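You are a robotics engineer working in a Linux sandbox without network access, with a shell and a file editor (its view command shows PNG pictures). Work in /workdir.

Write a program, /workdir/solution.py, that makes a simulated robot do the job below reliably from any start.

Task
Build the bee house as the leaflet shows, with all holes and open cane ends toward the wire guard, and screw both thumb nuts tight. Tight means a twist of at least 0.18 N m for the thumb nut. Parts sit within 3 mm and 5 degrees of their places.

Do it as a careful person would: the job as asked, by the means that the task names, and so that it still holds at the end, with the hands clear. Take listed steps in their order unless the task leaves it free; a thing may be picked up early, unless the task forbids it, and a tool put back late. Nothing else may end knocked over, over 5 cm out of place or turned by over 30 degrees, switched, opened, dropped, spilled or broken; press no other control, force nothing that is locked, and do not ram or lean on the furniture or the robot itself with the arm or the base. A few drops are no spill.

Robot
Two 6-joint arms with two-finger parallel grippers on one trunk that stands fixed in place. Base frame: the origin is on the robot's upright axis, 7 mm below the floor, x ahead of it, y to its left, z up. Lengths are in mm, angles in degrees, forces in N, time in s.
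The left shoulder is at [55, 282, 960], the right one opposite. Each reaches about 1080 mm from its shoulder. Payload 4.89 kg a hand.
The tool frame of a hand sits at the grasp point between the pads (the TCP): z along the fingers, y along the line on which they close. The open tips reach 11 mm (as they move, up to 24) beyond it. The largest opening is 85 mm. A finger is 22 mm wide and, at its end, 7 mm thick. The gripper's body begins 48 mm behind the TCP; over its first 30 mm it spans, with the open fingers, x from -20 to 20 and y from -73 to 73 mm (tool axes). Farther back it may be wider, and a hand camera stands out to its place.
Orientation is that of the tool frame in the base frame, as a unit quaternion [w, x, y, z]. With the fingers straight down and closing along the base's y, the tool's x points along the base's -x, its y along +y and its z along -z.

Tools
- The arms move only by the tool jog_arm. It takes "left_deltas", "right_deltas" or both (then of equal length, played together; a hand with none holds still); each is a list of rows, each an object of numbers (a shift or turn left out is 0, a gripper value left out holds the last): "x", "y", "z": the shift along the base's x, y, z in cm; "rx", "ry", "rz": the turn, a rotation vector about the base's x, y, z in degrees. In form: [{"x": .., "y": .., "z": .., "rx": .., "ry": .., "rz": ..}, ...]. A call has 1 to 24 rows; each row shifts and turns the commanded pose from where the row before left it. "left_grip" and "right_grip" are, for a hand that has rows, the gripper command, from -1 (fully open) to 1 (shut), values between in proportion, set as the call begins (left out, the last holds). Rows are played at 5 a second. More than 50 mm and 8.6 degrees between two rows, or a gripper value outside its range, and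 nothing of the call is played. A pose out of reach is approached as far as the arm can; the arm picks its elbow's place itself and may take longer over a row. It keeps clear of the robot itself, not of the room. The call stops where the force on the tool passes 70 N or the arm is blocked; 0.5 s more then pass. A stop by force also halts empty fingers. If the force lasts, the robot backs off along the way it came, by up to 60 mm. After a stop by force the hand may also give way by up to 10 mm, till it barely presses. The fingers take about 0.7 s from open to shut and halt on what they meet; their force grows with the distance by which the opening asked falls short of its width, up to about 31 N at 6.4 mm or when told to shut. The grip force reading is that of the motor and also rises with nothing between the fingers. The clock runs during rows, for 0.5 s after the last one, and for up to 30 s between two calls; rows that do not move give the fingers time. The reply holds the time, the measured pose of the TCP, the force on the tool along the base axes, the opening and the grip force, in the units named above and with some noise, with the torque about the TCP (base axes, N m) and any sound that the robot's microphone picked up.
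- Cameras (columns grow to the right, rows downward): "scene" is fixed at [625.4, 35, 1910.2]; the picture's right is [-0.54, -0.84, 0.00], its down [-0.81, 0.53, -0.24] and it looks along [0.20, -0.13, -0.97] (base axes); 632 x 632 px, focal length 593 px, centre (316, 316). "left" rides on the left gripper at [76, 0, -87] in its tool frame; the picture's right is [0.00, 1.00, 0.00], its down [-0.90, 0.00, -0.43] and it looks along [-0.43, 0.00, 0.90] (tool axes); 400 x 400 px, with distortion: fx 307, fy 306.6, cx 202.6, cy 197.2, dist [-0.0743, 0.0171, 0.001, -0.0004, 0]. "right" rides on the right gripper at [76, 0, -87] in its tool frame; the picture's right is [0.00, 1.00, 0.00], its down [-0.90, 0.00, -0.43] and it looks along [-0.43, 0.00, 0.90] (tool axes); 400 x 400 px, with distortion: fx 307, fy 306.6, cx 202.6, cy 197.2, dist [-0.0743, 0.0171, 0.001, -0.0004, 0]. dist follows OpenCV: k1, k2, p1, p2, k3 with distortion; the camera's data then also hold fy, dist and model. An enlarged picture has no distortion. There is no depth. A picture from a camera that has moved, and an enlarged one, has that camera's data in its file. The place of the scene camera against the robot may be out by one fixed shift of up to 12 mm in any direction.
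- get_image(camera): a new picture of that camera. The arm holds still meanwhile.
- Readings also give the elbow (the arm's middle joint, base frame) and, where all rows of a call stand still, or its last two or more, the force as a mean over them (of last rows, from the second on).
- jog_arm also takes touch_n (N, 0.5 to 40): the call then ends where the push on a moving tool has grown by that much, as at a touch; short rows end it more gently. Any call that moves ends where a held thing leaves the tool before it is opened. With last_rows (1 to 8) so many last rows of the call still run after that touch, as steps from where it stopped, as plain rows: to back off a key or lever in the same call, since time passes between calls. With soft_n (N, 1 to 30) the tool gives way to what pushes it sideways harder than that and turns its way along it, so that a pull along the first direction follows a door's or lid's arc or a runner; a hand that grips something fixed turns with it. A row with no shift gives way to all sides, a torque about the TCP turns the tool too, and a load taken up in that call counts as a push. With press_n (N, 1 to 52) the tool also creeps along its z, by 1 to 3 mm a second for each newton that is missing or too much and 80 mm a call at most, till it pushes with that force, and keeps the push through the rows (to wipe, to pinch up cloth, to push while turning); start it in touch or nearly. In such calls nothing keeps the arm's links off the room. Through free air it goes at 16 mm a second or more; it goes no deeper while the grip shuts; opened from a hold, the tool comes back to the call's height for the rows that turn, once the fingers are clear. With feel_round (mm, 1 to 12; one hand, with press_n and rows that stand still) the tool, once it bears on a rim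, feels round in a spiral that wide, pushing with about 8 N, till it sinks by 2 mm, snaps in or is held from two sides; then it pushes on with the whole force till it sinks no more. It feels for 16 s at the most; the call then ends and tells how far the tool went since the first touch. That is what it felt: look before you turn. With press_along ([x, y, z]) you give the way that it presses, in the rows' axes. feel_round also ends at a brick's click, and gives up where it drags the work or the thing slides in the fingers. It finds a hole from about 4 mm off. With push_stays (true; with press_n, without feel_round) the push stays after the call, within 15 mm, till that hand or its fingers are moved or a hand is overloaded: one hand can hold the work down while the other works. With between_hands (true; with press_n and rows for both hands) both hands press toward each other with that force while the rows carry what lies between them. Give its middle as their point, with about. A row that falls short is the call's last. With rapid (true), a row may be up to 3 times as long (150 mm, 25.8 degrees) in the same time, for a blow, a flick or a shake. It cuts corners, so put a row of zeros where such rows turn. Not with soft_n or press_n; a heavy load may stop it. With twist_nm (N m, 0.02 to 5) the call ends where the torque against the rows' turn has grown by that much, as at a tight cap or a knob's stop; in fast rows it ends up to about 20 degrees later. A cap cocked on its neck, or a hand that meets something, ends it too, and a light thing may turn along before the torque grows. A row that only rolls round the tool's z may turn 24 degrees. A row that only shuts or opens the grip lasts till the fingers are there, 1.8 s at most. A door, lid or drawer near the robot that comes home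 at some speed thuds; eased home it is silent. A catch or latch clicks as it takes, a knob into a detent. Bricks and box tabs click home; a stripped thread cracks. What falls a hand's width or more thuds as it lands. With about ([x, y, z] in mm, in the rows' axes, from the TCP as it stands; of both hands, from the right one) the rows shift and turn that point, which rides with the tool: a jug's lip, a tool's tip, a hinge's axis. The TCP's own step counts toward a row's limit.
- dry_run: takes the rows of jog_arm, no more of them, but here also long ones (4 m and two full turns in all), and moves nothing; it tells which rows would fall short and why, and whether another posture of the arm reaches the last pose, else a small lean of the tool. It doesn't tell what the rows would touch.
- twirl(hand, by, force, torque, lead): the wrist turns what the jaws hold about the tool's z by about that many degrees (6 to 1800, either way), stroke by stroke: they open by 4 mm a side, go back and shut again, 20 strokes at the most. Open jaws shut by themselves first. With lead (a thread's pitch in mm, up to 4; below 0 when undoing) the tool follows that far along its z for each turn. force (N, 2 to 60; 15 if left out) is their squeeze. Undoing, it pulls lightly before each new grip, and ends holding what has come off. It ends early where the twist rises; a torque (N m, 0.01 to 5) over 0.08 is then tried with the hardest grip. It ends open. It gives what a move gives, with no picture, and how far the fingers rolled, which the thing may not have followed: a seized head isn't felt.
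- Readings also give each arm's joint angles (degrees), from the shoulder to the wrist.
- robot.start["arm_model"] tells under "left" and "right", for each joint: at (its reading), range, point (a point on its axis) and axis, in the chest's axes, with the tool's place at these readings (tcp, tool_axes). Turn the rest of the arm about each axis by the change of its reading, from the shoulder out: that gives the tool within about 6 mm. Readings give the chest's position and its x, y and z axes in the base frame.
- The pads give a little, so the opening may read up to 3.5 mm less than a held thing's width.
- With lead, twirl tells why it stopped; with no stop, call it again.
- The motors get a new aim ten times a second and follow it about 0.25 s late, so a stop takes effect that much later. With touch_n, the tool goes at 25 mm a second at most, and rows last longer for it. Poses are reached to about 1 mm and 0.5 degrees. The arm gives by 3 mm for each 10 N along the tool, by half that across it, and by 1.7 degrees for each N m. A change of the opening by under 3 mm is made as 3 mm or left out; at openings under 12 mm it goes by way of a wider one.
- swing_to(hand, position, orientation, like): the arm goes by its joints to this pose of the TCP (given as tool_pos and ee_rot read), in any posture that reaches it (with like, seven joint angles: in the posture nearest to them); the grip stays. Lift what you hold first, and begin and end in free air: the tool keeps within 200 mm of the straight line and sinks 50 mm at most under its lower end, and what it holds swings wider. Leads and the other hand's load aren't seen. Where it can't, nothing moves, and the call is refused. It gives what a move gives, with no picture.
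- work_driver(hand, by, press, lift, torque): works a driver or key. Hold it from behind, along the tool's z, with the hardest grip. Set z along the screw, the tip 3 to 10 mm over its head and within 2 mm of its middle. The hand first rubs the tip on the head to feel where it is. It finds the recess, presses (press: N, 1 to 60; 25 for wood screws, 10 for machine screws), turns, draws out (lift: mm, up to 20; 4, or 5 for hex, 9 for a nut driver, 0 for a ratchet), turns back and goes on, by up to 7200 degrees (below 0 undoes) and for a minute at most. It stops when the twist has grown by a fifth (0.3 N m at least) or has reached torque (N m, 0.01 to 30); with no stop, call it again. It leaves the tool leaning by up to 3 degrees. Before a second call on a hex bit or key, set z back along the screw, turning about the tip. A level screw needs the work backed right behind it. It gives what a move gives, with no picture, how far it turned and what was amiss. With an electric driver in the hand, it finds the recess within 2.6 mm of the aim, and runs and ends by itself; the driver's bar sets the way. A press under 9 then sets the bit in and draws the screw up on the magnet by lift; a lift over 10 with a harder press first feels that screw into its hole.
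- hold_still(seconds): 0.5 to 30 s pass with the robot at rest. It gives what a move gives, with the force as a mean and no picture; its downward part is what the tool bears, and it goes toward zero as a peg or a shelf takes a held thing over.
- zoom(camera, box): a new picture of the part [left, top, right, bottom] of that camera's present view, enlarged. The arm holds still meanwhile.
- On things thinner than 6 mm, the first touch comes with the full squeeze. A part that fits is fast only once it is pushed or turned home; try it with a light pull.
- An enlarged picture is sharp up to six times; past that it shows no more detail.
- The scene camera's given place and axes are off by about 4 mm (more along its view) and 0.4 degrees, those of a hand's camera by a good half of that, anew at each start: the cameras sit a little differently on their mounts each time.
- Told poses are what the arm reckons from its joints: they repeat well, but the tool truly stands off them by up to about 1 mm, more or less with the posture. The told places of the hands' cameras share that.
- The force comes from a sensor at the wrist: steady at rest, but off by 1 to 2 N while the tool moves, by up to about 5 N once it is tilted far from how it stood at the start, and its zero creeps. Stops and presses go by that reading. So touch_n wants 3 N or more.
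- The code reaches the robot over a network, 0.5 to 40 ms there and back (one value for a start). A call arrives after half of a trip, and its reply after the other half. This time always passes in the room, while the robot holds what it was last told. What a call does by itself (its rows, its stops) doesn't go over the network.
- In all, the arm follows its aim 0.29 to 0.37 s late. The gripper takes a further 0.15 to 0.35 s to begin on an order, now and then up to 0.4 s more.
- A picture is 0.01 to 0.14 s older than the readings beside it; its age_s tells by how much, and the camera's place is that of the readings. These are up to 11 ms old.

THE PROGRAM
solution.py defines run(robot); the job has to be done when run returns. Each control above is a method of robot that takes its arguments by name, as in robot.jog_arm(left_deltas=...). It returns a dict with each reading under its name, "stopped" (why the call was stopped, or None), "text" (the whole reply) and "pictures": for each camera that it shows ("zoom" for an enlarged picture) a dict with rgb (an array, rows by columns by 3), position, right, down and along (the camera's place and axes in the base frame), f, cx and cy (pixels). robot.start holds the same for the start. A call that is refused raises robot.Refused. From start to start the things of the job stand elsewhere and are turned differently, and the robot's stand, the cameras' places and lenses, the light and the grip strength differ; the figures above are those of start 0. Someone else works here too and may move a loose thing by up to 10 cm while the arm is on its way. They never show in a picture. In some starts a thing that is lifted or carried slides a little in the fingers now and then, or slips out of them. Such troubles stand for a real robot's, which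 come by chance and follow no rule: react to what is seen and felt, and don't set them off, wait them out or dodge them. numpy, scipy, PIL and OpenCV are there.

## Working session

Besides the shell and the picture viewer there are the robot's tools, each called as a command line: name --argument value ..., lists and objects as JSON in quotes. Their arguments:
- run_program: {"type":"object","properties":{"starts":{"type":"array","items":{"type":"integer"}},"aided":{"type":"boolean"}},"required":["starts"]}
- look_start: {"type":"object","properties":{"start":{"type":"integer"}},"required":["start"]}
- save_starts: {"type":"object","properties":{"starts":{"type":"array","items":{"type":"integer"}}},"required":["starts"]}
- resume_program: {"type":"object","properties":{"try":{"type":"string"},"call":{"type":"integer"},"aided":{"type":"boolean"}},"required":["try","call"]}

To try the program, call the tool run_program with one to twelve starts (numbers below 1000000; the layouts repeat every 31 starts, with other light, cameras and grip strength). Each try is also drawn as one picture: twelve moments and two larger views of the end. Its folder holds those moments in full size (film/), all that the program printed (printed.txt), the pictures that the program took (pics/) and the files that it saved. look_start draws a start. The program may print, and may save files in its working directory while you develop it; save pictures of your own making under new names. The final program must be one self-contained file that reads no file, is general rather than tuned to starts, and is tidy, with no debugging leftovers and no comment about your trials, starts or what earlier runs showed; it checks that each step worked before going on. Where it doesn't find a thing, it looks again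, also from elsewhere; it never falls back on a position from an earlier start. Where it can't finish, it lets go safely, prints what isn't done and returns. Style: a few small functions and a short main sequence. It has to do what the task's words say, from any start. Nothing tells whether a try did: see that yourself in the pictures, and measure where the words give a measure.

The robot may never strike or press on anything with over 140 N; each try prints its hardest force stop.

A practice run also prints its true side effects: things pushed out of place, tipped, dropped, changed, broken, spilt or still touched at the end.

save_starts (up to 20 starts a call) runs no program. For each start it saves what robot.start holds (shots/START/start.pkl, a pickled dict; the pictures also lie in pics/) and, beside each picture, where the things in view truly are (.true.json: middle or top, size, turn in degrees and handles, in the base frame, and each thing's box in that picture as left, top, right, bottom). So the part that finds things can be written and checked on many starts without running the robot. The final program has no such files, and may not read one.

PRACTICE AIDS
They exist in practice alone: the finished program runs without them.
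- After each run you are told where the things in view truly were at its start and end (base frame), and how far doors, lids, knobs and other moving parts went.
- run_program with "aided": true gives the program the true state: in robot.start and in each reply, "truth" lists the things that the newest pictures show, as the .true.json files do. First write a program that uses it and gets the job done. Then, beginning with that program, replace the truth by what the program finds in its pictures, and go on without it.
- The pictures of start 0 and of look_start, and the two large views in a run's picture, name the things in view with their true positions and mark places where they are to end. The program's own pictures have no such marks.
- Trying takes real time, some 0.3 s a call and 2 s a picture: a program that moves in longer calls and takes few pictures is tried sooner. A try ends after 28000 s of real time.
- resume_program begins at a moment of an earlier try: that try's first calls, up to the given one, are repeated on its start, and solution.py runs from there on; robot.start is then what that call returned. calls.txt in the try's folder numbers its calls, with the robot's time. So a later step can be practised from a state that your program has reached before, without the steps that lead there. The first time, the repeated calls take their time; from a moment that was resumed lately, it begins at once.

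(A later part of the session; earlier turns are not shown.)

View /workdir/tmp/a.png

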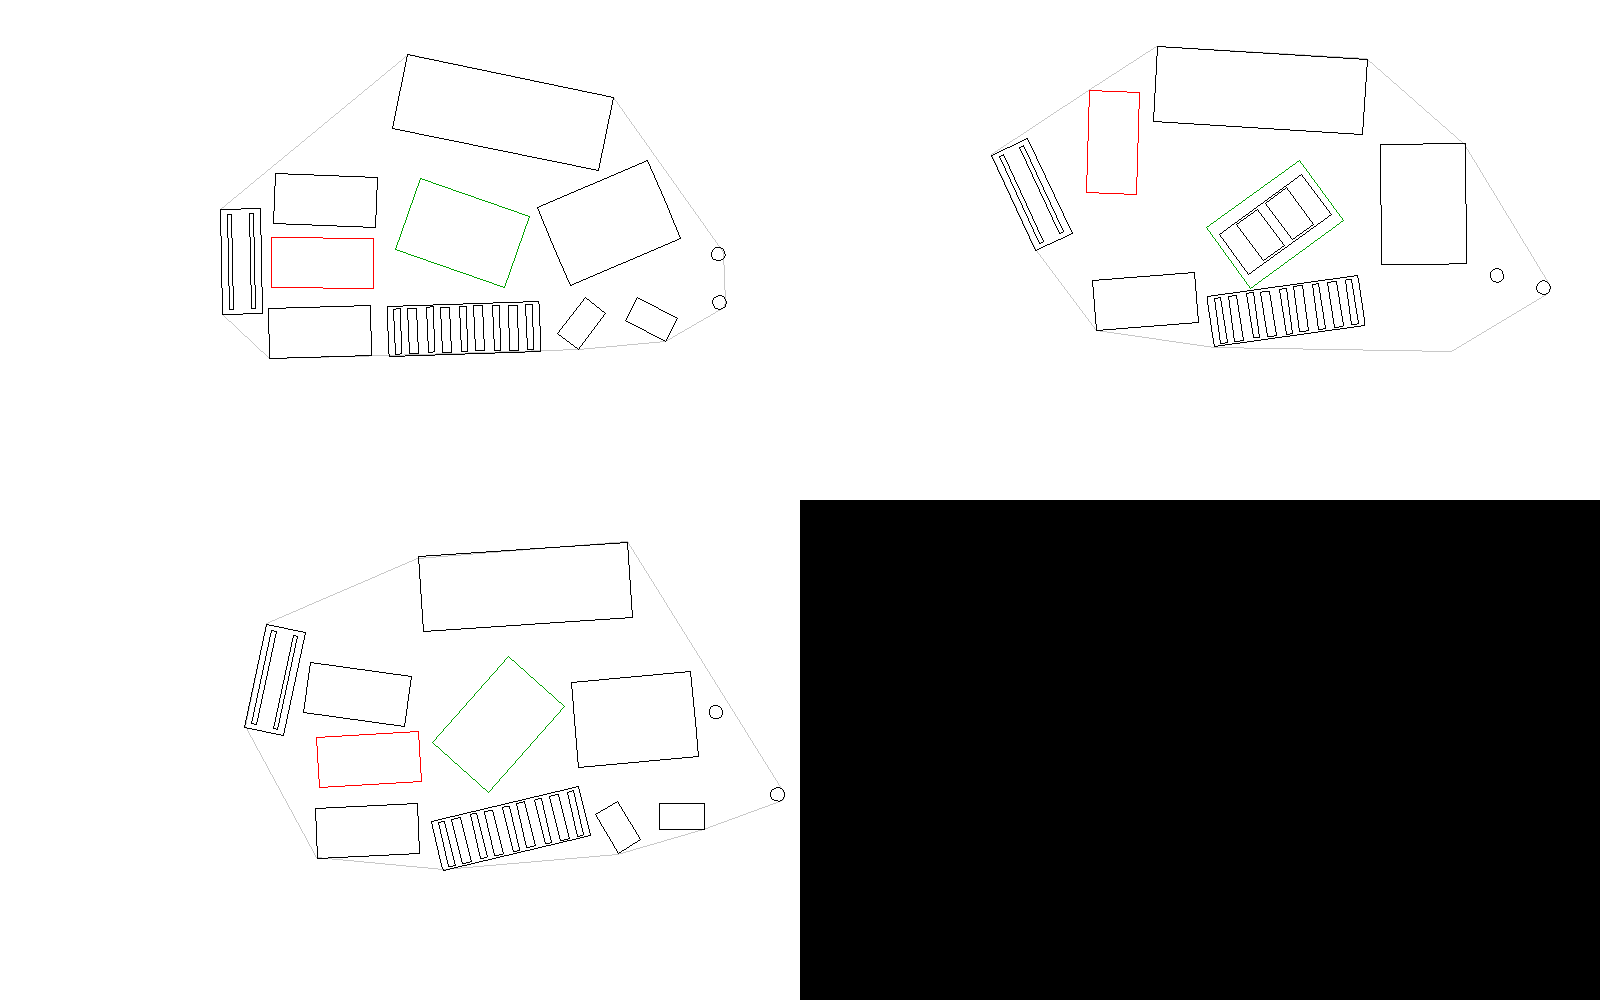

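```bash
cd /workdir && wc -l src/*.py && cat src/60_plan.py
```

```text
  155 src/10_geometry.py
  159 src/20_kit.py
  331 src/30_vision.py
  210 src/40_arm.py
  136 src/50_bench.py
  223 src/55_survey.py
  309 src/60_plan.py
  326 src/70_skills.py
   60 src/80_main.py
 1909 total


# ------------------------------------------------------------------------------------ planning

PICK_RISE, HOVER = 45.0, 14.0  # how far a part is lifted from its rest, and held over the house
PANEL_DROP = 15.0  # how far over its seat a panel is let go, as the fingers have no room lower down
OVERHANG = 31.0  # how far a flat panel has to stand over the table's edge to be gripped
NUT_STROKE, EASY_REACH, RELAY_COST = 72.0, 720.0, 10.0


class Grasp:
    """A tool pose G in a part's frame, the part's width there and how awkward the hold is."""

    def __init__(self, G, width, cost=0.0):
        self.G, self.width, self.opening, self.cost = G, width, max(13, width + 4), cost


def grasp_at(tips, facing, lean, width, cost):
    """The grasp with the fingers' lowest corners beside tips, leaning about the line they close on."""
    corner = 11 * np.sin(np.radians(lean))
    G = shift(*tips) @ turn(z=facing) @ DOWN @ shift(corner, 0, -abs(corner)) @ turn(y=lean) @ shift(z=-tip_of(width))
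    return Grasp(G, width, cost + (lean / 25) ** 2)


def pinches(part):
    """Where the finger tips may go: (place, bearing of the pads' faces, width, cost)."""
    top = part.shape.high[2]
    if part.kind == "tray":
        return [((s * ROD_X, y, max(10, top - 22)), 90, 22, abs(y) / 30) for s in SIDES for y in range(-36, 37, 12)]
    if part.kind == "block":
        return [((0, y, 11), 90, 52, abs(y) / 25) for y in range(-30, 31, 10)]
    if part.kind == "cane":
        return [((0, y, -0.75 * top), 90, 2 * top, abs(y) / 25) for y in range(-27, 28, 9)]
    if part.kind == "panel":
        return [((x, 0, top - 18), 0, 9, abs(x) / 20) for x in range(-50, 51, 25)]
    if part.kind == "roof":
        return [((x, 0, 29.5), 0, 30, (x / 22) ** 2) for x in range(-45, 46, 15)]
    if part.kind == "nut":
        return [((0, 0, 3.5), facing, 27.7, 0) for facing in range(0, 180, 15)]
    return [((x, s * 69.2, FLOOR_TOP - 6), 0, 11.6, abs(x) / 80) for s in SIDES for x in range(-70, 71, 35)]


def tipping_grasps(part, rest, other):
    """Slanting grasps in which a quarter turn of the hand takes a small part from one rest to the other."""
    half, downs = (part.shape.high - part.shape.low) / 2, -rest[2, :3] - other[2, :3]
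    closing = np.cross(rest[2, :3], other[2, :3])
    tips, width = part.shape.middle + downs * np.minimum(30 - half, half - 9), 2 * half @ abs(closing)
    return [Grasp(pointing(tips, tips + downs, side * closing) @ turn(y=lean) @ shift(z=-tip_of(width)), width, 4)
            for side in SIDES for lean in (-10, 0, 10) if 1 < width < 70]


@lru_cache(None)
def grasps_of(part):
    grasps = [grasp_at(tips, facing + flip, lean, width, cost)
              for (tips, facing, width, cost), flip, lean in product(pinches(part), (0, 180), range(-48, 49, 12))]
    if part.kind == "floor":  # one finger goes into a slot
        return grasps
    itself = body(part.shape, np.eye(4))
    return [g for g in grasps if gap_between(body(hand_shape(round(g.opening)), g.G), itself, 1) >= 1]


def entry_height(part):
    """How far above its seat a part is clear of what it has to go over or between."""
    if part.kind in ("tray", "roof", "nut"):
        return ROD_TOP - part.seat[2, 3]
    return {"block": 36, "cane": 24, "panel": 112}[part.kind]


@lru_cache(None)
def seat_grasps(bench, part):
    """The grasps that leave the fingers room in the house, each with its cost there."""
    house = [body(other.shape, other.seat) for other in bench.parts[:bench.parts.index(part)]]
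    rods, seat, costs = body(bench.floor.shape, np.eye(4)), shift(z=PANEL_DROP * (part.kind == "panel")) @ part.seat, {}
    for grasp in grasps_of(part):
        hand = body(hand_shape(round(grasp.opening)), seat @ grasp.G)
        to_rods = gap_between(rods, hand, 8)
        if to_rods > 3 and clearance([hand], house, 0.2) >= 0.2:
            costs[grasp] = (8 - to_rods) / 3
    return costs


def cheapest(costs):
    """The indices of the finite costs, from the lowest up."""
    return np.argsort(costs)[:np.isfinite(costs).sum()]


def strain(arm, poses, rise):
    """The cost of taking tool poses and rising from them; infinite where the arm can't."""
    spare = np.minimum(arm.spare_reach(poses), arm.spare_reach(shift(z=rise) @ poses))
    return np.where(spare > 0, 12 / (6 + abs(spare)) + (arm.spin_of(poses) / 160) ** 2, np.inf)


def seat_strain(arm, part, grasp, floors):
    """The cost of seating a part with a grasp, for poses of the floor."""
    return strain(arm, floors @ (part.seat @ grasp.G), entry_height(part) + HOVER)


def turning_strain(arm, nut, grasp, floors):
    """The cost of screwing a nut down with a grasp, for poses of the floor."""
    swung = [Grasp(turn(z=s * NUT_STROKE / 2) @ grasp.G, grasp.width) for s in (-1, 0, 1)]
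    return np.max([seat_strain(arm, nut, g, floors) for g in swung], axis=0)


def holds(bench, thing, grasps):
    """The ways to take hold of a thing where it rests, as {(arm, grasp): (cost, tool pose)}."""
    obstacles, found = bench.obstacles(thing), {}
    poses = thing.T @ np.array(thing.twins) @ np.array([grasp.G for grasp in grasps])[:, None]
    for arm in bench.arms:
        for grasp, options, costs in zip(grasps, poses, strain(arm, poses, PICK_RISE)):
            for k in cheapest(costs):
                T = options[k]
                approach = [short_of(T, gap) for gap in (0, 22, PICK_RISE)]
                rooms = (bench.room(arm, pose, grasp.opening, obstacles, far=1.2) for pose in approach)
                if ((room := next(rooms)) > 0.2 and min(rooms) > 0.2
                        and (not is_level(T) or bench.route(arm, arm.home, short_of(T, 2 * PICK_RISE), 85, obstacles))):
                    found[arm, grasp] = costs[k] + grasp.cost + 3 * (1.2 - room), T
                    break
    return found


def direct_way(bench, part):
    """The best way to take the part or its like straight to its seat: (like, arm, grasp, tool pose)."""
    ways, in_house = [], seat_grasps(bench, part)
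    for like in bench.parts[bench.parts.index(part):]:
        if like is part or like.name == part.name and like.holder is part.holder is bench.rack:
            ways += [(cost + in_house[grasp] + seat_strain(arm, part, grasp, bench.floor.T), like, arm, grasp, T)
                     for (arm, grasp), (cost, T) in holds(bench, like, in_house).items()]
    for cost, like, arm, grasp, T in sorted(ways, key=lambda way: way[0]):
        seated = bench.floor.T @ part.seat @ grasp.G
        ends = shift(z=PICK_RISE) @ T, shift(z=entry_height(part) + HOVER) @ seated
        if (cost < np.inf and bench.room(arm, seated, grasp.opening, bench.obstacles(like, *bench.house), far=8) >= 8
                and clearance(arm.bodies(seated)[1:], bench.house, 1) >= 1
                and bench.route(arm, *ends, grasp.width, bench.obstacles(like), (part, grasp.G))):
            note('direct', part.name, arm.name, round(cost, 1), step_between(DOWN, grasp.G))
            return like, arm, grasp, T
    return None


def free_spots(bench, thing, poses, margin):
    """Those poses at which the thing is on the table and clear of everything else."""
    obstacles = bench.obstacles(*bench.lot(thing))
    return np.array([bench.area.distance(placed(T, thing.shape.corners) * [1, 1, 0]).max() < 0.1
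                     and clearance([body(thing.shape, T)], obstacles, margin) >= margin for T in poses], bool)


def relay_way(bench, part, rest, legs):
    """Where the part can be put down at rest by a hold of the first leg, and taken by one of the second.

    A leg is {(arm, grasp): (cost, tool pose)}.  Returns (arm, grasp, spot), or None."""
    places, obstacles = grid(np.arange(500, 1100, 30), np.arange(-720, 721, 30), [bench.table]), bench.obstacles(part)
    poses = np.array([shift(*place) @ turn(z=47 * k + yaw) @ rest
                      for k, place in enumerate(places) for yaw in (0, 90, 180, 270)])
    poses = poses[free_spots(bench, part, poses, 12)]
    costs = [np.reshape([cost + strain(arm, poses @ grasp.G, PICK_RISE) for (arm, grasp), (cost, *_) in leg.items()],
                        (len(leg), len(poses))) for leg in legs]
    totals = sum(leg.min(0, initial=np.inf) for leg in costs)
    for k in cheapest(totals):
        chosen = [list(leg)[leg_costs[:, k].argmin()] for leg, leg_costs in zip(legs, costs)]
        over = shift(z=14) @ poses[k]
        if all(bench.room(arm, over @ grasp.G, grasp.opening, obstacles, far=10) >= 10 for arm, grasp in chosen):
            arm, grasp = chosen[0]
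            ends = shift(z=PICK_RISE) @ [legs[0][arm, grasp][1], poses[k] @ grasp.G]
            if bench.route(arm, *ends, grasp.width, obstacles, (part, grasp.G)):
                note('relay', part.name, [arm.name for arm, _ in chosen], round(totals[k], 1), step_between(np.eye(4), poses[k]))
                return arm, grasp, poses[k]
    return None


def rest_of(part):
    """The rest that is nearest to how the part lies now."""
    return min(part.rests, key=lambda rest: norm((part.T @ part.twins - rest)[:, 2, :3], axis=1).min())


def relays(bench, part):
    """The relays that bring a part nearer to being seated, the most useful first: (rest, first holds, next holds)."""
    upright, lying = part.rests[0], rest_of(part)
    seating = {(arm, grasp): [grasp.cost + cost + seat_strain(arm, part, grasp, bench.floor.T)]
               for arm in bench.arms for grasp, cost in seat_grasps(bench, part).items()}
    yield upright, holds(bench, part, grasps_of(part) + tipping_grasps(part, lying, upright)), seating
    for rest in part.rests[1:]:
        if (first := tipping_grasps(part, lying, rest)) and (second := tipping_grasps(part, rest, upright)):
            yield rest, holds(bench, part, first), {hold: [0] for hold in product(bench.arms, second)}


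def building_costs(bench, floors):
    """For poses of the floor, what it costs to bring all the parts there."""
    total = 0
    for part in bench.parts:
        pickups = holds(bench, part, seat_grasps(bench, part))
        effort = turning_strain if part.kind == "nut" else seat_strain
        total += np.min([cost + pickups.get((arm, g), [RELAY_COST + g.cost])[0] + effort(arm, part, g, floors)
                         for arm in bench.arms for g, cost in seat_grasps(bench, part).items()], axis=0)
    return total


def level_steps(xs, ys, yaws):
    return np.array([(x, y, 0, 0, 0, yaw) for x, y, yaw in product(xs, ys, yaws)], float)


def sliding_way(bench, thing, steps, costs, ways):
    """The cheapest of the steps by which one of the holds can slide the thing: (index, arm, grasp)."""
    others = bench.obstacles(*bench.lot(thing))
    least = min(5, clearance([thing], others, 7) - 2)
    for k in cheapest(costs):
        path = [moved(thing.T, part * steps[k]) for part in np.linspace(1, 0.1, 10)]
        if not steps[k].any():
            return k, None, None
        if all(clearance([body(thing.shape, T)], others, 5) >= least for T in path):
            ends = {hold: path @ (inv(thing.T) @ T) for hold, (_, T) in ways.items()}
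            totals = {hold: ways[hold][0] + strain(hold[0], end, PICK_RISE).max() for hold, end in ends.items()}
            for arm, grasp in sorted(totals, key=totals.get):
                poses = ends[arm, grasp]
                if (totals[arm, grasp] < np.inf and abs(np.diff(arm.spin_of(poses))).max() < 90
                        and all(bench.room(arm, T, grasp.opening, others, far=2) >= 2 for T in poses)):
                    return k, arm, grasp
    raise Trouble(f"there is no way to bring the {thing.name} within reach")


def floor_way(bench):
    """Where the floor is best built on, even if it creeps a little meanwhile.

    Returns (its step, its pose with the front chosen, arm, grasp, tool pose)."""
    floor, ways = bench.floor, holds(bench, bench.floor, grasps_of(bench.floor))
    steps = level_steps(range(-88, 12, 11), range(-88, 89, 22), np.arange(-84, 85, 12).repeat(2))
    poses = np.array([moved(floor.T, step) @ turn(z=180 * k) for k, step in enumerate(steps)])
    usable = free_spots(bench, floor, poses, 5) | ~steps.any(1)
    steps, poses = steps[usable], poses[usable]
    size = np.maximum(norm(steps[:, :2], axis=1) / 45, abs(steps[:, 5]) / 25)
    crept = np.array([shift(5, y) @ poses @ turn(z=yaw) for y, yaw in product((-4, 4), (-2.5, 2.5))])
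    costs = building_costs(bench, crept).max(0) + 3 * size + 12 * (size > 0) + 40 * (size > 1)
    k, arm, grasp = sliding_way(bench, floor, steps, costs, ways)
    note('floor', steps[k], costs[k])
    return steps[k], poses[k], arm, grasp, arm and ways[arm, grasp][1]


def hook_way(bench, roof):
    """How open fingers behind its ridge can pull the roof within reach: (its step, arm, grasp, tool pose)."""
    arm = min(bench.arms, key=lambda arm: norm(roof.middle - arm.shoulder))
    far = np.sign((roof.middle - arm.shoulder) @ roof.T[:3, 1])
    hooks = [grasp_at((0, 34 * far, 29), facing, lean, 60, 0) for facing in (90, 270) for lean in range(-42, 43, 6)]
    ways = {(arm, hook): (hook.cost + strain(arm, roof.T @ hook.G, PICK_RISE), roof.T @ hook.G) for hook in hooks
            if bench.room(arm, roof.T @ hook.G, hook.opening, bench.obstacles(), far=0.5) >= 0.5}
    pulls = np.arange(10, 200, 5.0)
    steps = np.outer(pulls, np.r_[-far * roof.T[:3, 1], 0, 0, 0])
    poses = np.array([moved(roof.T, step) for step in steps])
    costs = np.min([g.cost + strain(arm, poses @ g.G, PICK_RISE) for g in grasps_of(roof)], axis=0) + pulls / 50
    k, arm, hook = sliding_way(bench, roof, steps, np.where(free_spots(bench, roof, poses, 5), costs, np.inf), ways)
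    note('hook', pulls[k], costs[k], step_between(DOWN, hook.G))
    return steps[k], arm, hook, ways[arm, hook][1]


def press_grasps(part):
    """Holds in which the finger tips bear on top of a part, however it lies."""
    column = part.middle + np.outer(range(-20, 50), UP)
    within = column[part.shape.distance(placed(inv(part.T), column)) < 1]
    top = max(within, key=lambda point: point[2], default=part.middle)
    width = 70 if part.kind in ("panel", "tray") else 0
    grasps = [grasp_at(top, facing, lean, width, 0) for facing in range(0, 360, 30) for lean in range(-48, 49, 16)]
    return [Grasp(inv(part.T) @ g.G, width - 4, g.cost) for g in grasps
            if gap_between(body(hand_shape(width), shift(z=4) @ g.G), part, 1) >= 1]


def overhangs(bench, panel):
    """The steps that leave the top of a flat panel over the table's edge where a hand can take it, and their costs."""
    steps, costs, others = [], [], bench.obstacles(panel)
    hands = [(arm, grasp) for arm in bench.arms for grasp in grasps_of(panel) if grasp.cost < 2.5]
    for y in range(-500, 501, 25):
        T = bench.edge @ shift(PANEL_TOP - OVERHANG, y, bench.table) @ turn(z=-90) @ panel.rests[1]
        easy = sum(strain(arm, T @ grasp.G, PICK_RISE) < np.inf and bench.room(arm, T @ grasp.G, 40, others, far=8) >= 8
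                   for arm, grasp in hands)
        if easy and clearance([body(panel.shape, T)], others, 15) >= 15:
            found = [step_between(panel.T, T @ twin) * [1, 1, 0, 0, 0, 1]
                     for twin in panel.twins if (panel.T @ twin)[2, 1] > 0]
            steps, costs = steps + found, costs + [20 / easy] * len(found)
    return np.reshape(steps, (-1, 6)), np.array(costs)


def dragging_way(bench, part):
    """How fingers that bear on a part can drag it to a better place: (its step, arm, grasp, tool pose)."""
    def size(steps):
        return norm(steps * [1, 1, 0, 0, 0, 2], axis=-1) / 100

    yaws = range(-150, 151, 30) if part.kind == "panel" else [0]
    steps = level_steps(range(-300, 151, 30), range(-360, 361, 30), yaws)
    steps = steps[free_spots(bench, part, [moved(part.T, step) for step in steps], 15) & (size(steps) > 0.4)]
    if part.kind == "panel":
        goals, costs = overhangs(bench, part)
        left = steps[:, None] - goals
        left[..., 5] = wrapped(left[..., 5])
        steps, costs = np.r_[goals, steps], np.r_[costs, (5 + costs + 3 * size(left)).min(1, initial=np.inf)]
    else:
        spans = [norm((part.middle - arm.shoulder + steps[:, :3])[:, :2], axis=1) for arm in bench.arms]
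        costs = abs(np.array(spans) - EASY_REACH).min(0) / 30
    ways = holds(bench, part, press_grasps(part))
    k, arm, grasp = sliding_way(bench, part, steps, costs + size(steps), ways)
    note('drag', part.name, arm.name, steps[k], costs[k])
    return steps[k], arm, grasp, ways[arm, grasp][1]


def turning_way(bench, nut):
    """The best hold for screwing a nut down: (arm, grasp)."""
    costs = {(arm, grasp): grasp.cost + turning_strain(arm, nut, grasp, bench.floor.T)
             for arm in bench.arms for grasp in seat_grasps(bench, nut)}
    for arm, grasp in sorted(costs, key=costs.get):
        poses = bench.floor.T @ nut.seat @ [turn(z=s * NUT_STROKE) for s in np.linspace(-0.5, 0.5, 7)] @ grasp.G
        if all(arm.spare_reach(T) > 0 and bench.room(arm, T, 40, bench.obstacles(nut), far=1) >= 1 for T in poses):
            note('turning', arm.name, costs[arm, grasp], step_between(DOWN, grasp.G))
            return arm, grasp
    raise Trouble("the thumb nut is out of reach")
```

```bash
cd /workdir && cat src/70_skills.py src/80_main.py
```

```text
# -------------------------------------------------------------------------------------- skills

AT_REST = np.array([3, 3, 0.5, 0.1, 0.1, 2])
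WIDE = ("tray", "roof")  # once in the hand, these hide the house
FILLERS = ("block", "cane")
THREAD = 6.6  # how far over its seat a nut meets the thread
TIGHT = 0.21  # N m, with room to spare over the 0.18 asked for
NUDGES = [(0, 0, 0), (0, 0, 0), (0, 1.1, 0), (0, -1.1, 0), (0, 0, 0.7), (0, 0, -0.7), (1.2, 0, 0), (-1.2, 0, 0),
          (0, 2.1, 0), (0, -2.1, 0)]  # x, y and turn by which a seat is felt for, one after the other


def recheck(views, part, firm, loose, poses, shifts):
    """Fit a part firmly where it should be, or loosely elsewhere if that is clearly better.  Returns the merit."""
    merit, T = refined(views, [part], part.T, firm, CLOSE)
    other = best_guess(views, [part], guesses(views, [part], poses, shifts, 2.5), loose, FINE) if merit < 0.85 else 0
    note('recheck', part.name, round(merit, 2), round(other, 2), step_between(np.eye(4), inv(T) @ part.T))
    if other < merit + 0.12:
        part.T = T
    return max(merit, other)


def confirm(views, things, least=FOUND):
    """Correct the pose of things at rest by the views.  A tray or cane must not fit better the other way round."""
    first, before = things[0], things[0].T
    if first.kind in ("tray", "cane"):
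        least = max(least, refined(views, things, before @ first.doubles[1], AT_REST)[0])
    merit, _ = refined(views, things, before, AT_REST)
    note('confirm', first.name, round(merit, 2), step_between(before, first.T), round(least, 2))
    if merit < least:
        put(things, before)
        raise Trouble(f"the {first.name} is not where it was")


def reach_for(bench, thing, arm, grasp, T):
    """Look at the thing once more from just above the tool pose, then bring the fingers down beside it."""
    G, obstacles = inv(thing.T) @ T, bench.obstacles(thing)
    grasp.cost += 1  # another attempt will sooner try another hold
    opening = next((w for w in grasp.opening + np.array([10, 6, 3]) if thing.kind not in ("floor", "tray")
                    and bench.room(arm, T, w, obstacles, far=1) >= 1), grasp.opening)
    bench.park(arm)
    bench.travel(arm, short_of(T, PICK_RISE), opening)
    confirm([bench.look(arm.camera, corners_of([thing]))], bench.lot(thing))
    arm.settle(short_of(thing.T @ G, 24))
    if arm.lower(24, way=(T - short_of(T, 1))[:3, 3]) > 2:
        raise Trouble(f"the fingers met something at the {thing.name}")


def pinch(arm, thing, grasp):
    arm.grip(0)
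    note('gripped', arm.width, arm.force, arm.torque)
    if not -4 < arm.width - grasp.width < 2:
        raise Trouble(f"the fingers missed the {thing.name}")


def pick(bench, part, arm, grasp, T):
    part.T = T @ inv(grasp.G)
    reach_for(bench, part, arm, grasp, T)
    pinch(arm, part, grasp)
    error = step_between(np.eye(4), inv(part.T @ grasp.G) @ arm.T) * [1, 0, 1, 0, 1, 0]  # the jaws centre the part
    arm.held, arm.grasp, part.holder, part.source = part, grasp.G @ moved(np.eye(4), error), None, part.T
    arm.rise(PICK_RISE)


def set_down(bench, arm, spot):
    bench.travel(arm, arm.drawn_in(shift(z=PICK_RISE) @ spot @ arm.grasp))
    arm.settle(shift(z=30) @ spot @ arm.grasp)
    arm.lower(33, 4)
    arm.let_go(arm.width + 14, PICK_RISE)


def slide(bench, thing, arm, step):
    """Slide a thing over the table with the fingers that are at it, and see where it ends."""
    path = line(thing.T, moved(thing.T, step), 6)
    arm.move([T @ inv(thing.T) @ arm.T for T in path])
    put(bench.lot(thing), path[-1])
    arm.let_go(0, PICK_RISE)
    locate(bench, thing)


def drag(bench, part):
    """Drag a part under the finger tips.  They go in small circles meanwhile, so that it turns with them."""
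    if part.holder or part.kind == "panel" and abs(part.T[2, 1]) < 0.2:  # its holder would come along, or it would fall
        raise Trouble(f"the {part.name} is out of reach")
    if part.kind == "panel":
        bench.edge = find_table_edge(bench)
    step, arm, grasp, T = dragging_way(bench, part)
    reach_for(bench, part, arm, grasp, T)
    count = 8 * int(1 + max(norm(step[:2]) / 60, abs(step[5]) / 12))
    radius = 8 * (step[5] != 0)
    path = [shift(*(radius * (UPRIGHT - turn(z=45 * k))[:2, 0])) @ moved(part.T, step * k / count)
            for k in range(1, count + 1)]
    G = inv(part.T) @ arm.aim
    arm.rub([T @ G for T in path])
    part.T = moved(part.T, step_between(part.T, arm.T @ inv(G)) * [1, 1, 0, 0, 0, 1])
    locate(bench, part)


def place_floor(bench, floor):
    """Choose the house's front, and slide the floor if some seat is out of reach otherwise."""
    step, pose, arm, grasp, T = floor_way(bench)
    floor.T = moved(pose, -step)
    if arm:
        reach_for(bench, floor, arm, grasp, T)
        pinch(arm, floor, grasp)
        slide(bench, floor, arm, step)


def bring_near(bench, part):
    """Move a part that no hand can take straight to its seat."""
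    if all(seat_strain(arm, part, g, bench.floor.T) == np.inf for arm in bench.arms for g in seat_grasps(bench, part)):
        raise Trouble(f"the place of the {part.name} is out of reach")
    for rest, *legs in relays(bench, part):
        if legs[0] and (relay := relay_way(bench, part, rest, legs)):
            arm, grasp, spot = relay
            pick(bench, part, arm, grasp, legs[0][arm, grasp][1])
            return set_down(bench, arm, spot)
    if part.kind == "roof":
        step, arm, hook, T = hook_way(bench, part)
        reach_for(bench, part, arm, hook, T)
        slide(bench, part, arm, step)
    else:
        drag(bench, part)


def fetch(bench, part):
    """Pick up the part in a hold with which it can be seated.  Returns the arm."""
    for _ in range(5):
        if way := direct_way(bench, part):
            like, arm, grasp, T = way
            like.T, part.T = part.T, like.T
            if part.kind in WIDE:
                bench.park(arm)
                bench.travel(arm, shift(z=entry_height(part) + HOVER) @ seat_of(bench, part) @ grasp.G, 85)
                confirm([bench.look(arm.camera, corners_of(bench.house))], bench.house)
            pick(bench, part, arm, grasp, T)
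            return arm
        bring_near(bench, part)
    raise Trouble(f"the {part.name} stays out of reach")


def side_view(bench, arm):
    """The other hand's view of a held panel, which the holding hand sees only edge on."""
    panel, other = arm.held, next(other for other in bench.arms if other is not arm)
    face = panel.T[:3, 1]
    view = bench.view_from_hand([panel, *bench.house], [other], lambda sight: 9 * min(0.75, abs(sight @ face)), 15)
    bench.park()
    view.camera = copy(view.camera)
    fit(product([view], bench.house), [([view.camera], None, np.repeat([2, 0.1], 3))], COARSE)
    return view


def measure_in_hand(bench, arm):
    """See how the part sits in the fingers.  Returns the hand's view."""
    part, across = arm.held, abs(arm.grasp[:3, 1])
    view = bench.look(arm.camera, corners_of([part]))
    drift = 0.15 if part.kind == "cane" else 3
    firm = np.r_[0.15 + 0.4 * (1 - across), 0.3, 0.3, 0.3]
    loose = np.r_[0.15 + [drift, drift, 3] * (1 - across), 0.3 + 4 * across]
    poses = [arm.T @ shift(z=15) @ turn(y=swing) @ shift(z=-15) @ inv(arm.grasp) for swing in range(-40, 41, 2)]
    pad_plane = np.array([unit(np.cross(arm.T[:3, 1], UP)), 0 * UP, UP])
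    shifts = grid(drift * np.linspace(-2.5, 2.5, 15), [0], range(-26, 9)) @ pad_plane
    merit = recheck([side_view(bench, arm) if part.kind == "panel" else view], part, firm, loose, poses, shifts)
    arm.grasp = inv(part.T) @ arm.T
    if merit < FOUND:
        raise Trouble(f"the {part.name} does not sit right in the fingers")
    return view


def seat_of(bench, part):
    """Where the part belongs; a filler goes by its tray, and a nut by the roof."""
    if part.kind not in (*FILLERS, "nut"):
        return bench.floor.T @ part.seat
    base = [other for other in bench.parts[:bench.parts.index(part)] if other.kind in WIDE][-1]
    return base.T @ inv(base.seat) @ part.seat


def lower_in(bench, arm, seat):
    """Lower the held part straight onto its seat.  Returns whether it got there."""
    part = arm.held
    entry, rest = entry_height(part) + 4, THREAD * (part.kind == "nut")
    arm.settle(shift(z=entry) @ seat @ arm.grasp)
    if arm.lower(entry - rest + 2, 7) > 4:
        return False
    if part.kind in FILLERS:  # an end that catches on something swings up in the fingers
        measure_in_hand(bench, arm)
        note('level?', round(np.degrees(part.T[2, 1]), 1))
        return abs(part.T[2, 1]) < 0.05
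    return True


def tip_in(bench, arm, seat):
    """Dip one corner of the held panel into its slot and slide it to the end; let go, the rest follows."""
    def pose(side, height):
        return seat @ shift(side * (PANEL_END - 7), 0, height) @ turn(y=5 * side) @ shift(-side * PANEL_END) @ arm.grasp

    def ease(side):
        room = bench.room(arm, pose(side, 7), arm.width, bench.obstacles(*bench.house))
        inside = bench.room(arm, pose(side, 7), 13, bench.house, far=2)
        return min(room, 10 * inside, arm.spare_reach(pose(side, entry))) - side * arm.grasp[0, 3] / 50

    entry = entry_height(arm.held) + 6
    side = max(SIDES, key=ease)
    arm.move(line(arm.aim, pose(side, entry), 20))
    if arm.lower(entry - 18, 7) > 2:
        return False
    arm.settle(pose(side, 18))
    unloaded = arm.torque
    arm.lower(11, 7)
    note('dipped', side, arm.torque - unloaded)
    if norm(arm.torque - unloaded) > 0.13:
        return False
    arm.jog(line(arm.aim, shift(*10.5 * side * seat[:3, 0]) @ arm.aim, 2))
    note('slid', arm.torque - unloaded, arm.force)
    return True


def insert(bench, arm):
    """Bring the held part over its seat and put it in by feel."""
    part = arm.held
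    over = shift(z=entry_height(part) + HOVER + 15)
    bench.travel(arm, arm.drawn_in(over @ seat_of(bench, part) @ arm.grasp))
    for x, y, yaw in NUDGES:
        view = measure_in_hand(bench, arm)
        if part.kind not in WIDE:
            least = FOUND / 2 if part.kind == "panel" else FOUND  # a panel leaves little of the house to be seen
            confirm([view, bench.look(arm.camera, corners_of(bench.house))], bench.house, least)
        seat = seat_of(bench, part) @ shift(x, y) @ turn(z=yaw)
        T = shift(z=PANEL_DROP * (part.kind == "panel")) @ seat @ arm.grasp
        if (arm.spare_reach(shift(z=entry_height(part)) @ T) < -5
                or bench.room(arm, T, arm.width, bench.obstacles(), far=0.1) < -1.5):
            raise Trouble(f"the {part.name} has shifted too far in the fingers")
        if (tip_in if part.kind == "panel" else lower_in)(bench, arm, seat):
            return
        note('BLOCKED', part.name, x, y, yaw, step_between(seat_of(bench, part), part.T))
        arm.rise((over @ seat @ arm.grasp)[2, 3] - arm.T[2, 3])
    raise Trouble(f"the {part.name} does not go into its place")


def feel_top(arm, panel):
    """Take the height of the panel under the hand by touching it with shut fingers."""
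    def tips():
        return corners_of(arm.bodies()[:1])[:, 2].min()

    arm.grip(0)
    arm.lower(tips() - panel.T[2, 3] - PANEL_TOP + 5)
    panel.T = shift(z=tips() - PANEL_TOP - panel.T[2, 3]) @ panel.T
    arm.rise(PICK_RISE)


def look_at_seat(bench, arm, part):
    """See how the part under the hand has come to rest; a filler might be shifted, tilted or the wrong way round."""
    views = [bench.look(arm.camera, corners_of(things)) for things in ([part], bench.house)]
    poses = [part.T @ shift(z=0.8 * abs(tilt)) @ turn(x=tilt) @ way for tilt in (-5.4, 0, 5.4) for way in part.doubles]
    if part.kind != "roof":
        refined(views, bench.house + [part], bench.floor.T, AT_REST)
    if part.kind not in FILLERS:
        refined(views, [part], part.T, AT_REST / 6, CLOSE)
    elif recheck(views[:1], part, AT_REST / 6, AT_REST, poses, np.outer(np.arange(-9, 10), part.T[:3, 1])) < FOUND:
        raise Trouble(f"the {part.name} is not seen in its place")


def is_seated(bench, part):
    error = min((step_between(part.seat, inv(bench.floor.T) @ T) for T in part.T @ part.twins), key=norm)
    if part.kind == "nut":
        error = np.r_[error[:2] / 2, error[2] - np.clip(error[2], 0, THREAD), error[3:5] / 2, 0]
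    note('seated?', part.name, error)
    return norm(error[:3]) < (3.8 if part.kind == "panel" else 2.5) and norm(error[3:]) < 3.5


def install(bench, part):
    """Put a part in its place, unless it is there already."""
    if not is_seated(bench, part):
        arm = fetch(bench, part)
        insert(bench, arm)
        arm.let_go(max(13, arm.width + 5), max(PICK_RISE, entry_height(part) * (part.kind == "tray")))
        part.T = shift(z=THREAD * (part.kind == "nut")) @ seat_of(bench, part)
        if part.kind == "panel":
            feel_top(arm, part)
        else:
            look_at_seat(bench, arm, part)
        if not is_seated(bench, part):
            raise Trouble(f"the {part.name} does not sit right")
    part.holder = bench.floor


def stroke(arm, nut, grasp):
    """Turn the nut by one swing of the hand, and follow it down.  Returns whether it stood against the full twist."""
    def twist():
        return (arm.torque + np.cross(arm.T[:3, 3] - nut.T[:3, 3], arm.force) / 1000)[2]

    def swing():
        return bearing((inv(nut.T) @ arm.aim @ inv(grasp.G))[:3, 0])

    def arc(end):
        return [nut.T @ turn(z=yaw) @ grasp.G for yaw in np.linspace(swing(), end, 2 + int(abs(end - swing()) / 6))[1:]]

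    arm.move(arc(NUT_STROKE / 2))
    pinch(arm, nut, grasp)
    if stopped := arm.jog(arc(-NUT_STROKE / 2), twist_nm=TIGHT + 0.05):
        note('stopped', round(swing()), round(twist(), 2))
        arm.jog(arc(max(swing() - 16, -NUT_STROKE / 2)))  # a stop lets the hand spring back
    loaded, load = twist(), arm.force
    arm.grip(grasp.width + 10)
    note('stroke', round(swing()), round(loaded - twist(), 2), load - arm.force, nut.T[:3, 3])
    nut.T = shift(*0.05 * (load - arm.force)[:2], (swing() - NUT_STROKE / 2) / 360) @ nut.T
    return loaded - twist() > (0.4 * TIGHT if stopped else TIGHT)


def tighten(bench, nut):
    """Screw a nut down its rod till it has stood against the full twist three times."""
    if norm(step_between(seat_of(bench, nut), nut.T)[:3]) > 15:  # it has come off
        install(bench, nut)
    arm, grasp = turning_way(bench, nut)
    nut.T, nut.holder = shift(*nut.T[:3, 3]) @ turn(z=bearing(bench.floor.T[:3, 0])), bench.floor
    reach_for(bench, nut, arm, grasp, nut.T @ grasp.G)
    tight = 0
    for _ in range(50):
        stood = stroke(arm, nut, grasp)
        gap = nut.T[2, 3] - seat_of(bench, nut)[2, 3]
        nut.T = shift(z=max(0, -gap)) @ nut.T
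        tight += stood and gap < 1.5
        if tight == 3:
            return arm.rise(PICK_RISE)
    raise Trouble("the thumb nut does not get tight")


# ------------------------------------------------------------------------------------- the job

def empty_hands(bench):
    """Put down what a hand holds, and lift the hands off whatever they are at."""
    for arm in bench.arms:
        if arm.held:
            relay = relay_way(bench, arm.held, rest_of(arm.held), [{(arm, Grasp(arm.grasp, arm.width)): (0, arm.T)}])
            set_down(bench, arm, relay[2] if relay else arm.held.source)
        elif not arm.at_home:
            arm.let_go(0, PICK_RISE)


def recover(bench, thing):
    """Free the hands and find out anew where the house, the thing and its holder are."""
    empty_hands(bench)
    site, holder, thing.holder = bench.floor.middle, thing.holder, None
    for other in {bench.floor, holder or bench.floor}:
        locate(bench, other)
    if thing in bench.parts:
        locate(bench, thing)
    if thing is bench.parts[0] and norm(bench.floor.middle - site) > 10 and not is_seated(bench, thing):
        place_floor(bench, bench.floor)


def persist(bench, step, thing):
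    """Do a step, and start it over where it goes wrong."""
    for attempt in range(6):
        try:
            if attempt:
                recover(bench, thing)
            return step(bench, thing)
        except Trouble as trouble:
            print(f"At the {thing.name}: {trouble}.")
            note('TROUBLE', thing.name, trouble, thing.middle)
    raise Trouble(f"every attempt at the {thing.name} failed")


def give_up(bench, reason, steps):
    """Tell what is left undone, and let go safely."""
    print(f"Stopping, as {reason}. Not done:", ", ".join(f"{step.__name__} {thing.name}" for step, thing in steps))
    with suppress(Exception):
        empty_hands(bench)
        bench.park()


def run(robot):
    bench = Bench(robot)
    nuts = 2 * bench.of_kind("nut")  # twice round, as tightening one may ease the other
    steps = [(place_floor, bench.floor), *product([install], bench.parts), *product([tighten], nuts)]
    try:
        survey(bench)
        while steps:
            persist(bench, *steps[0])
            steps.pop(0)
        bench.park()
        print("The bee house is built and both thumb nuts are tight.")
    except Exception as trouble:
        give_up(bench, trouble, steps)
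```

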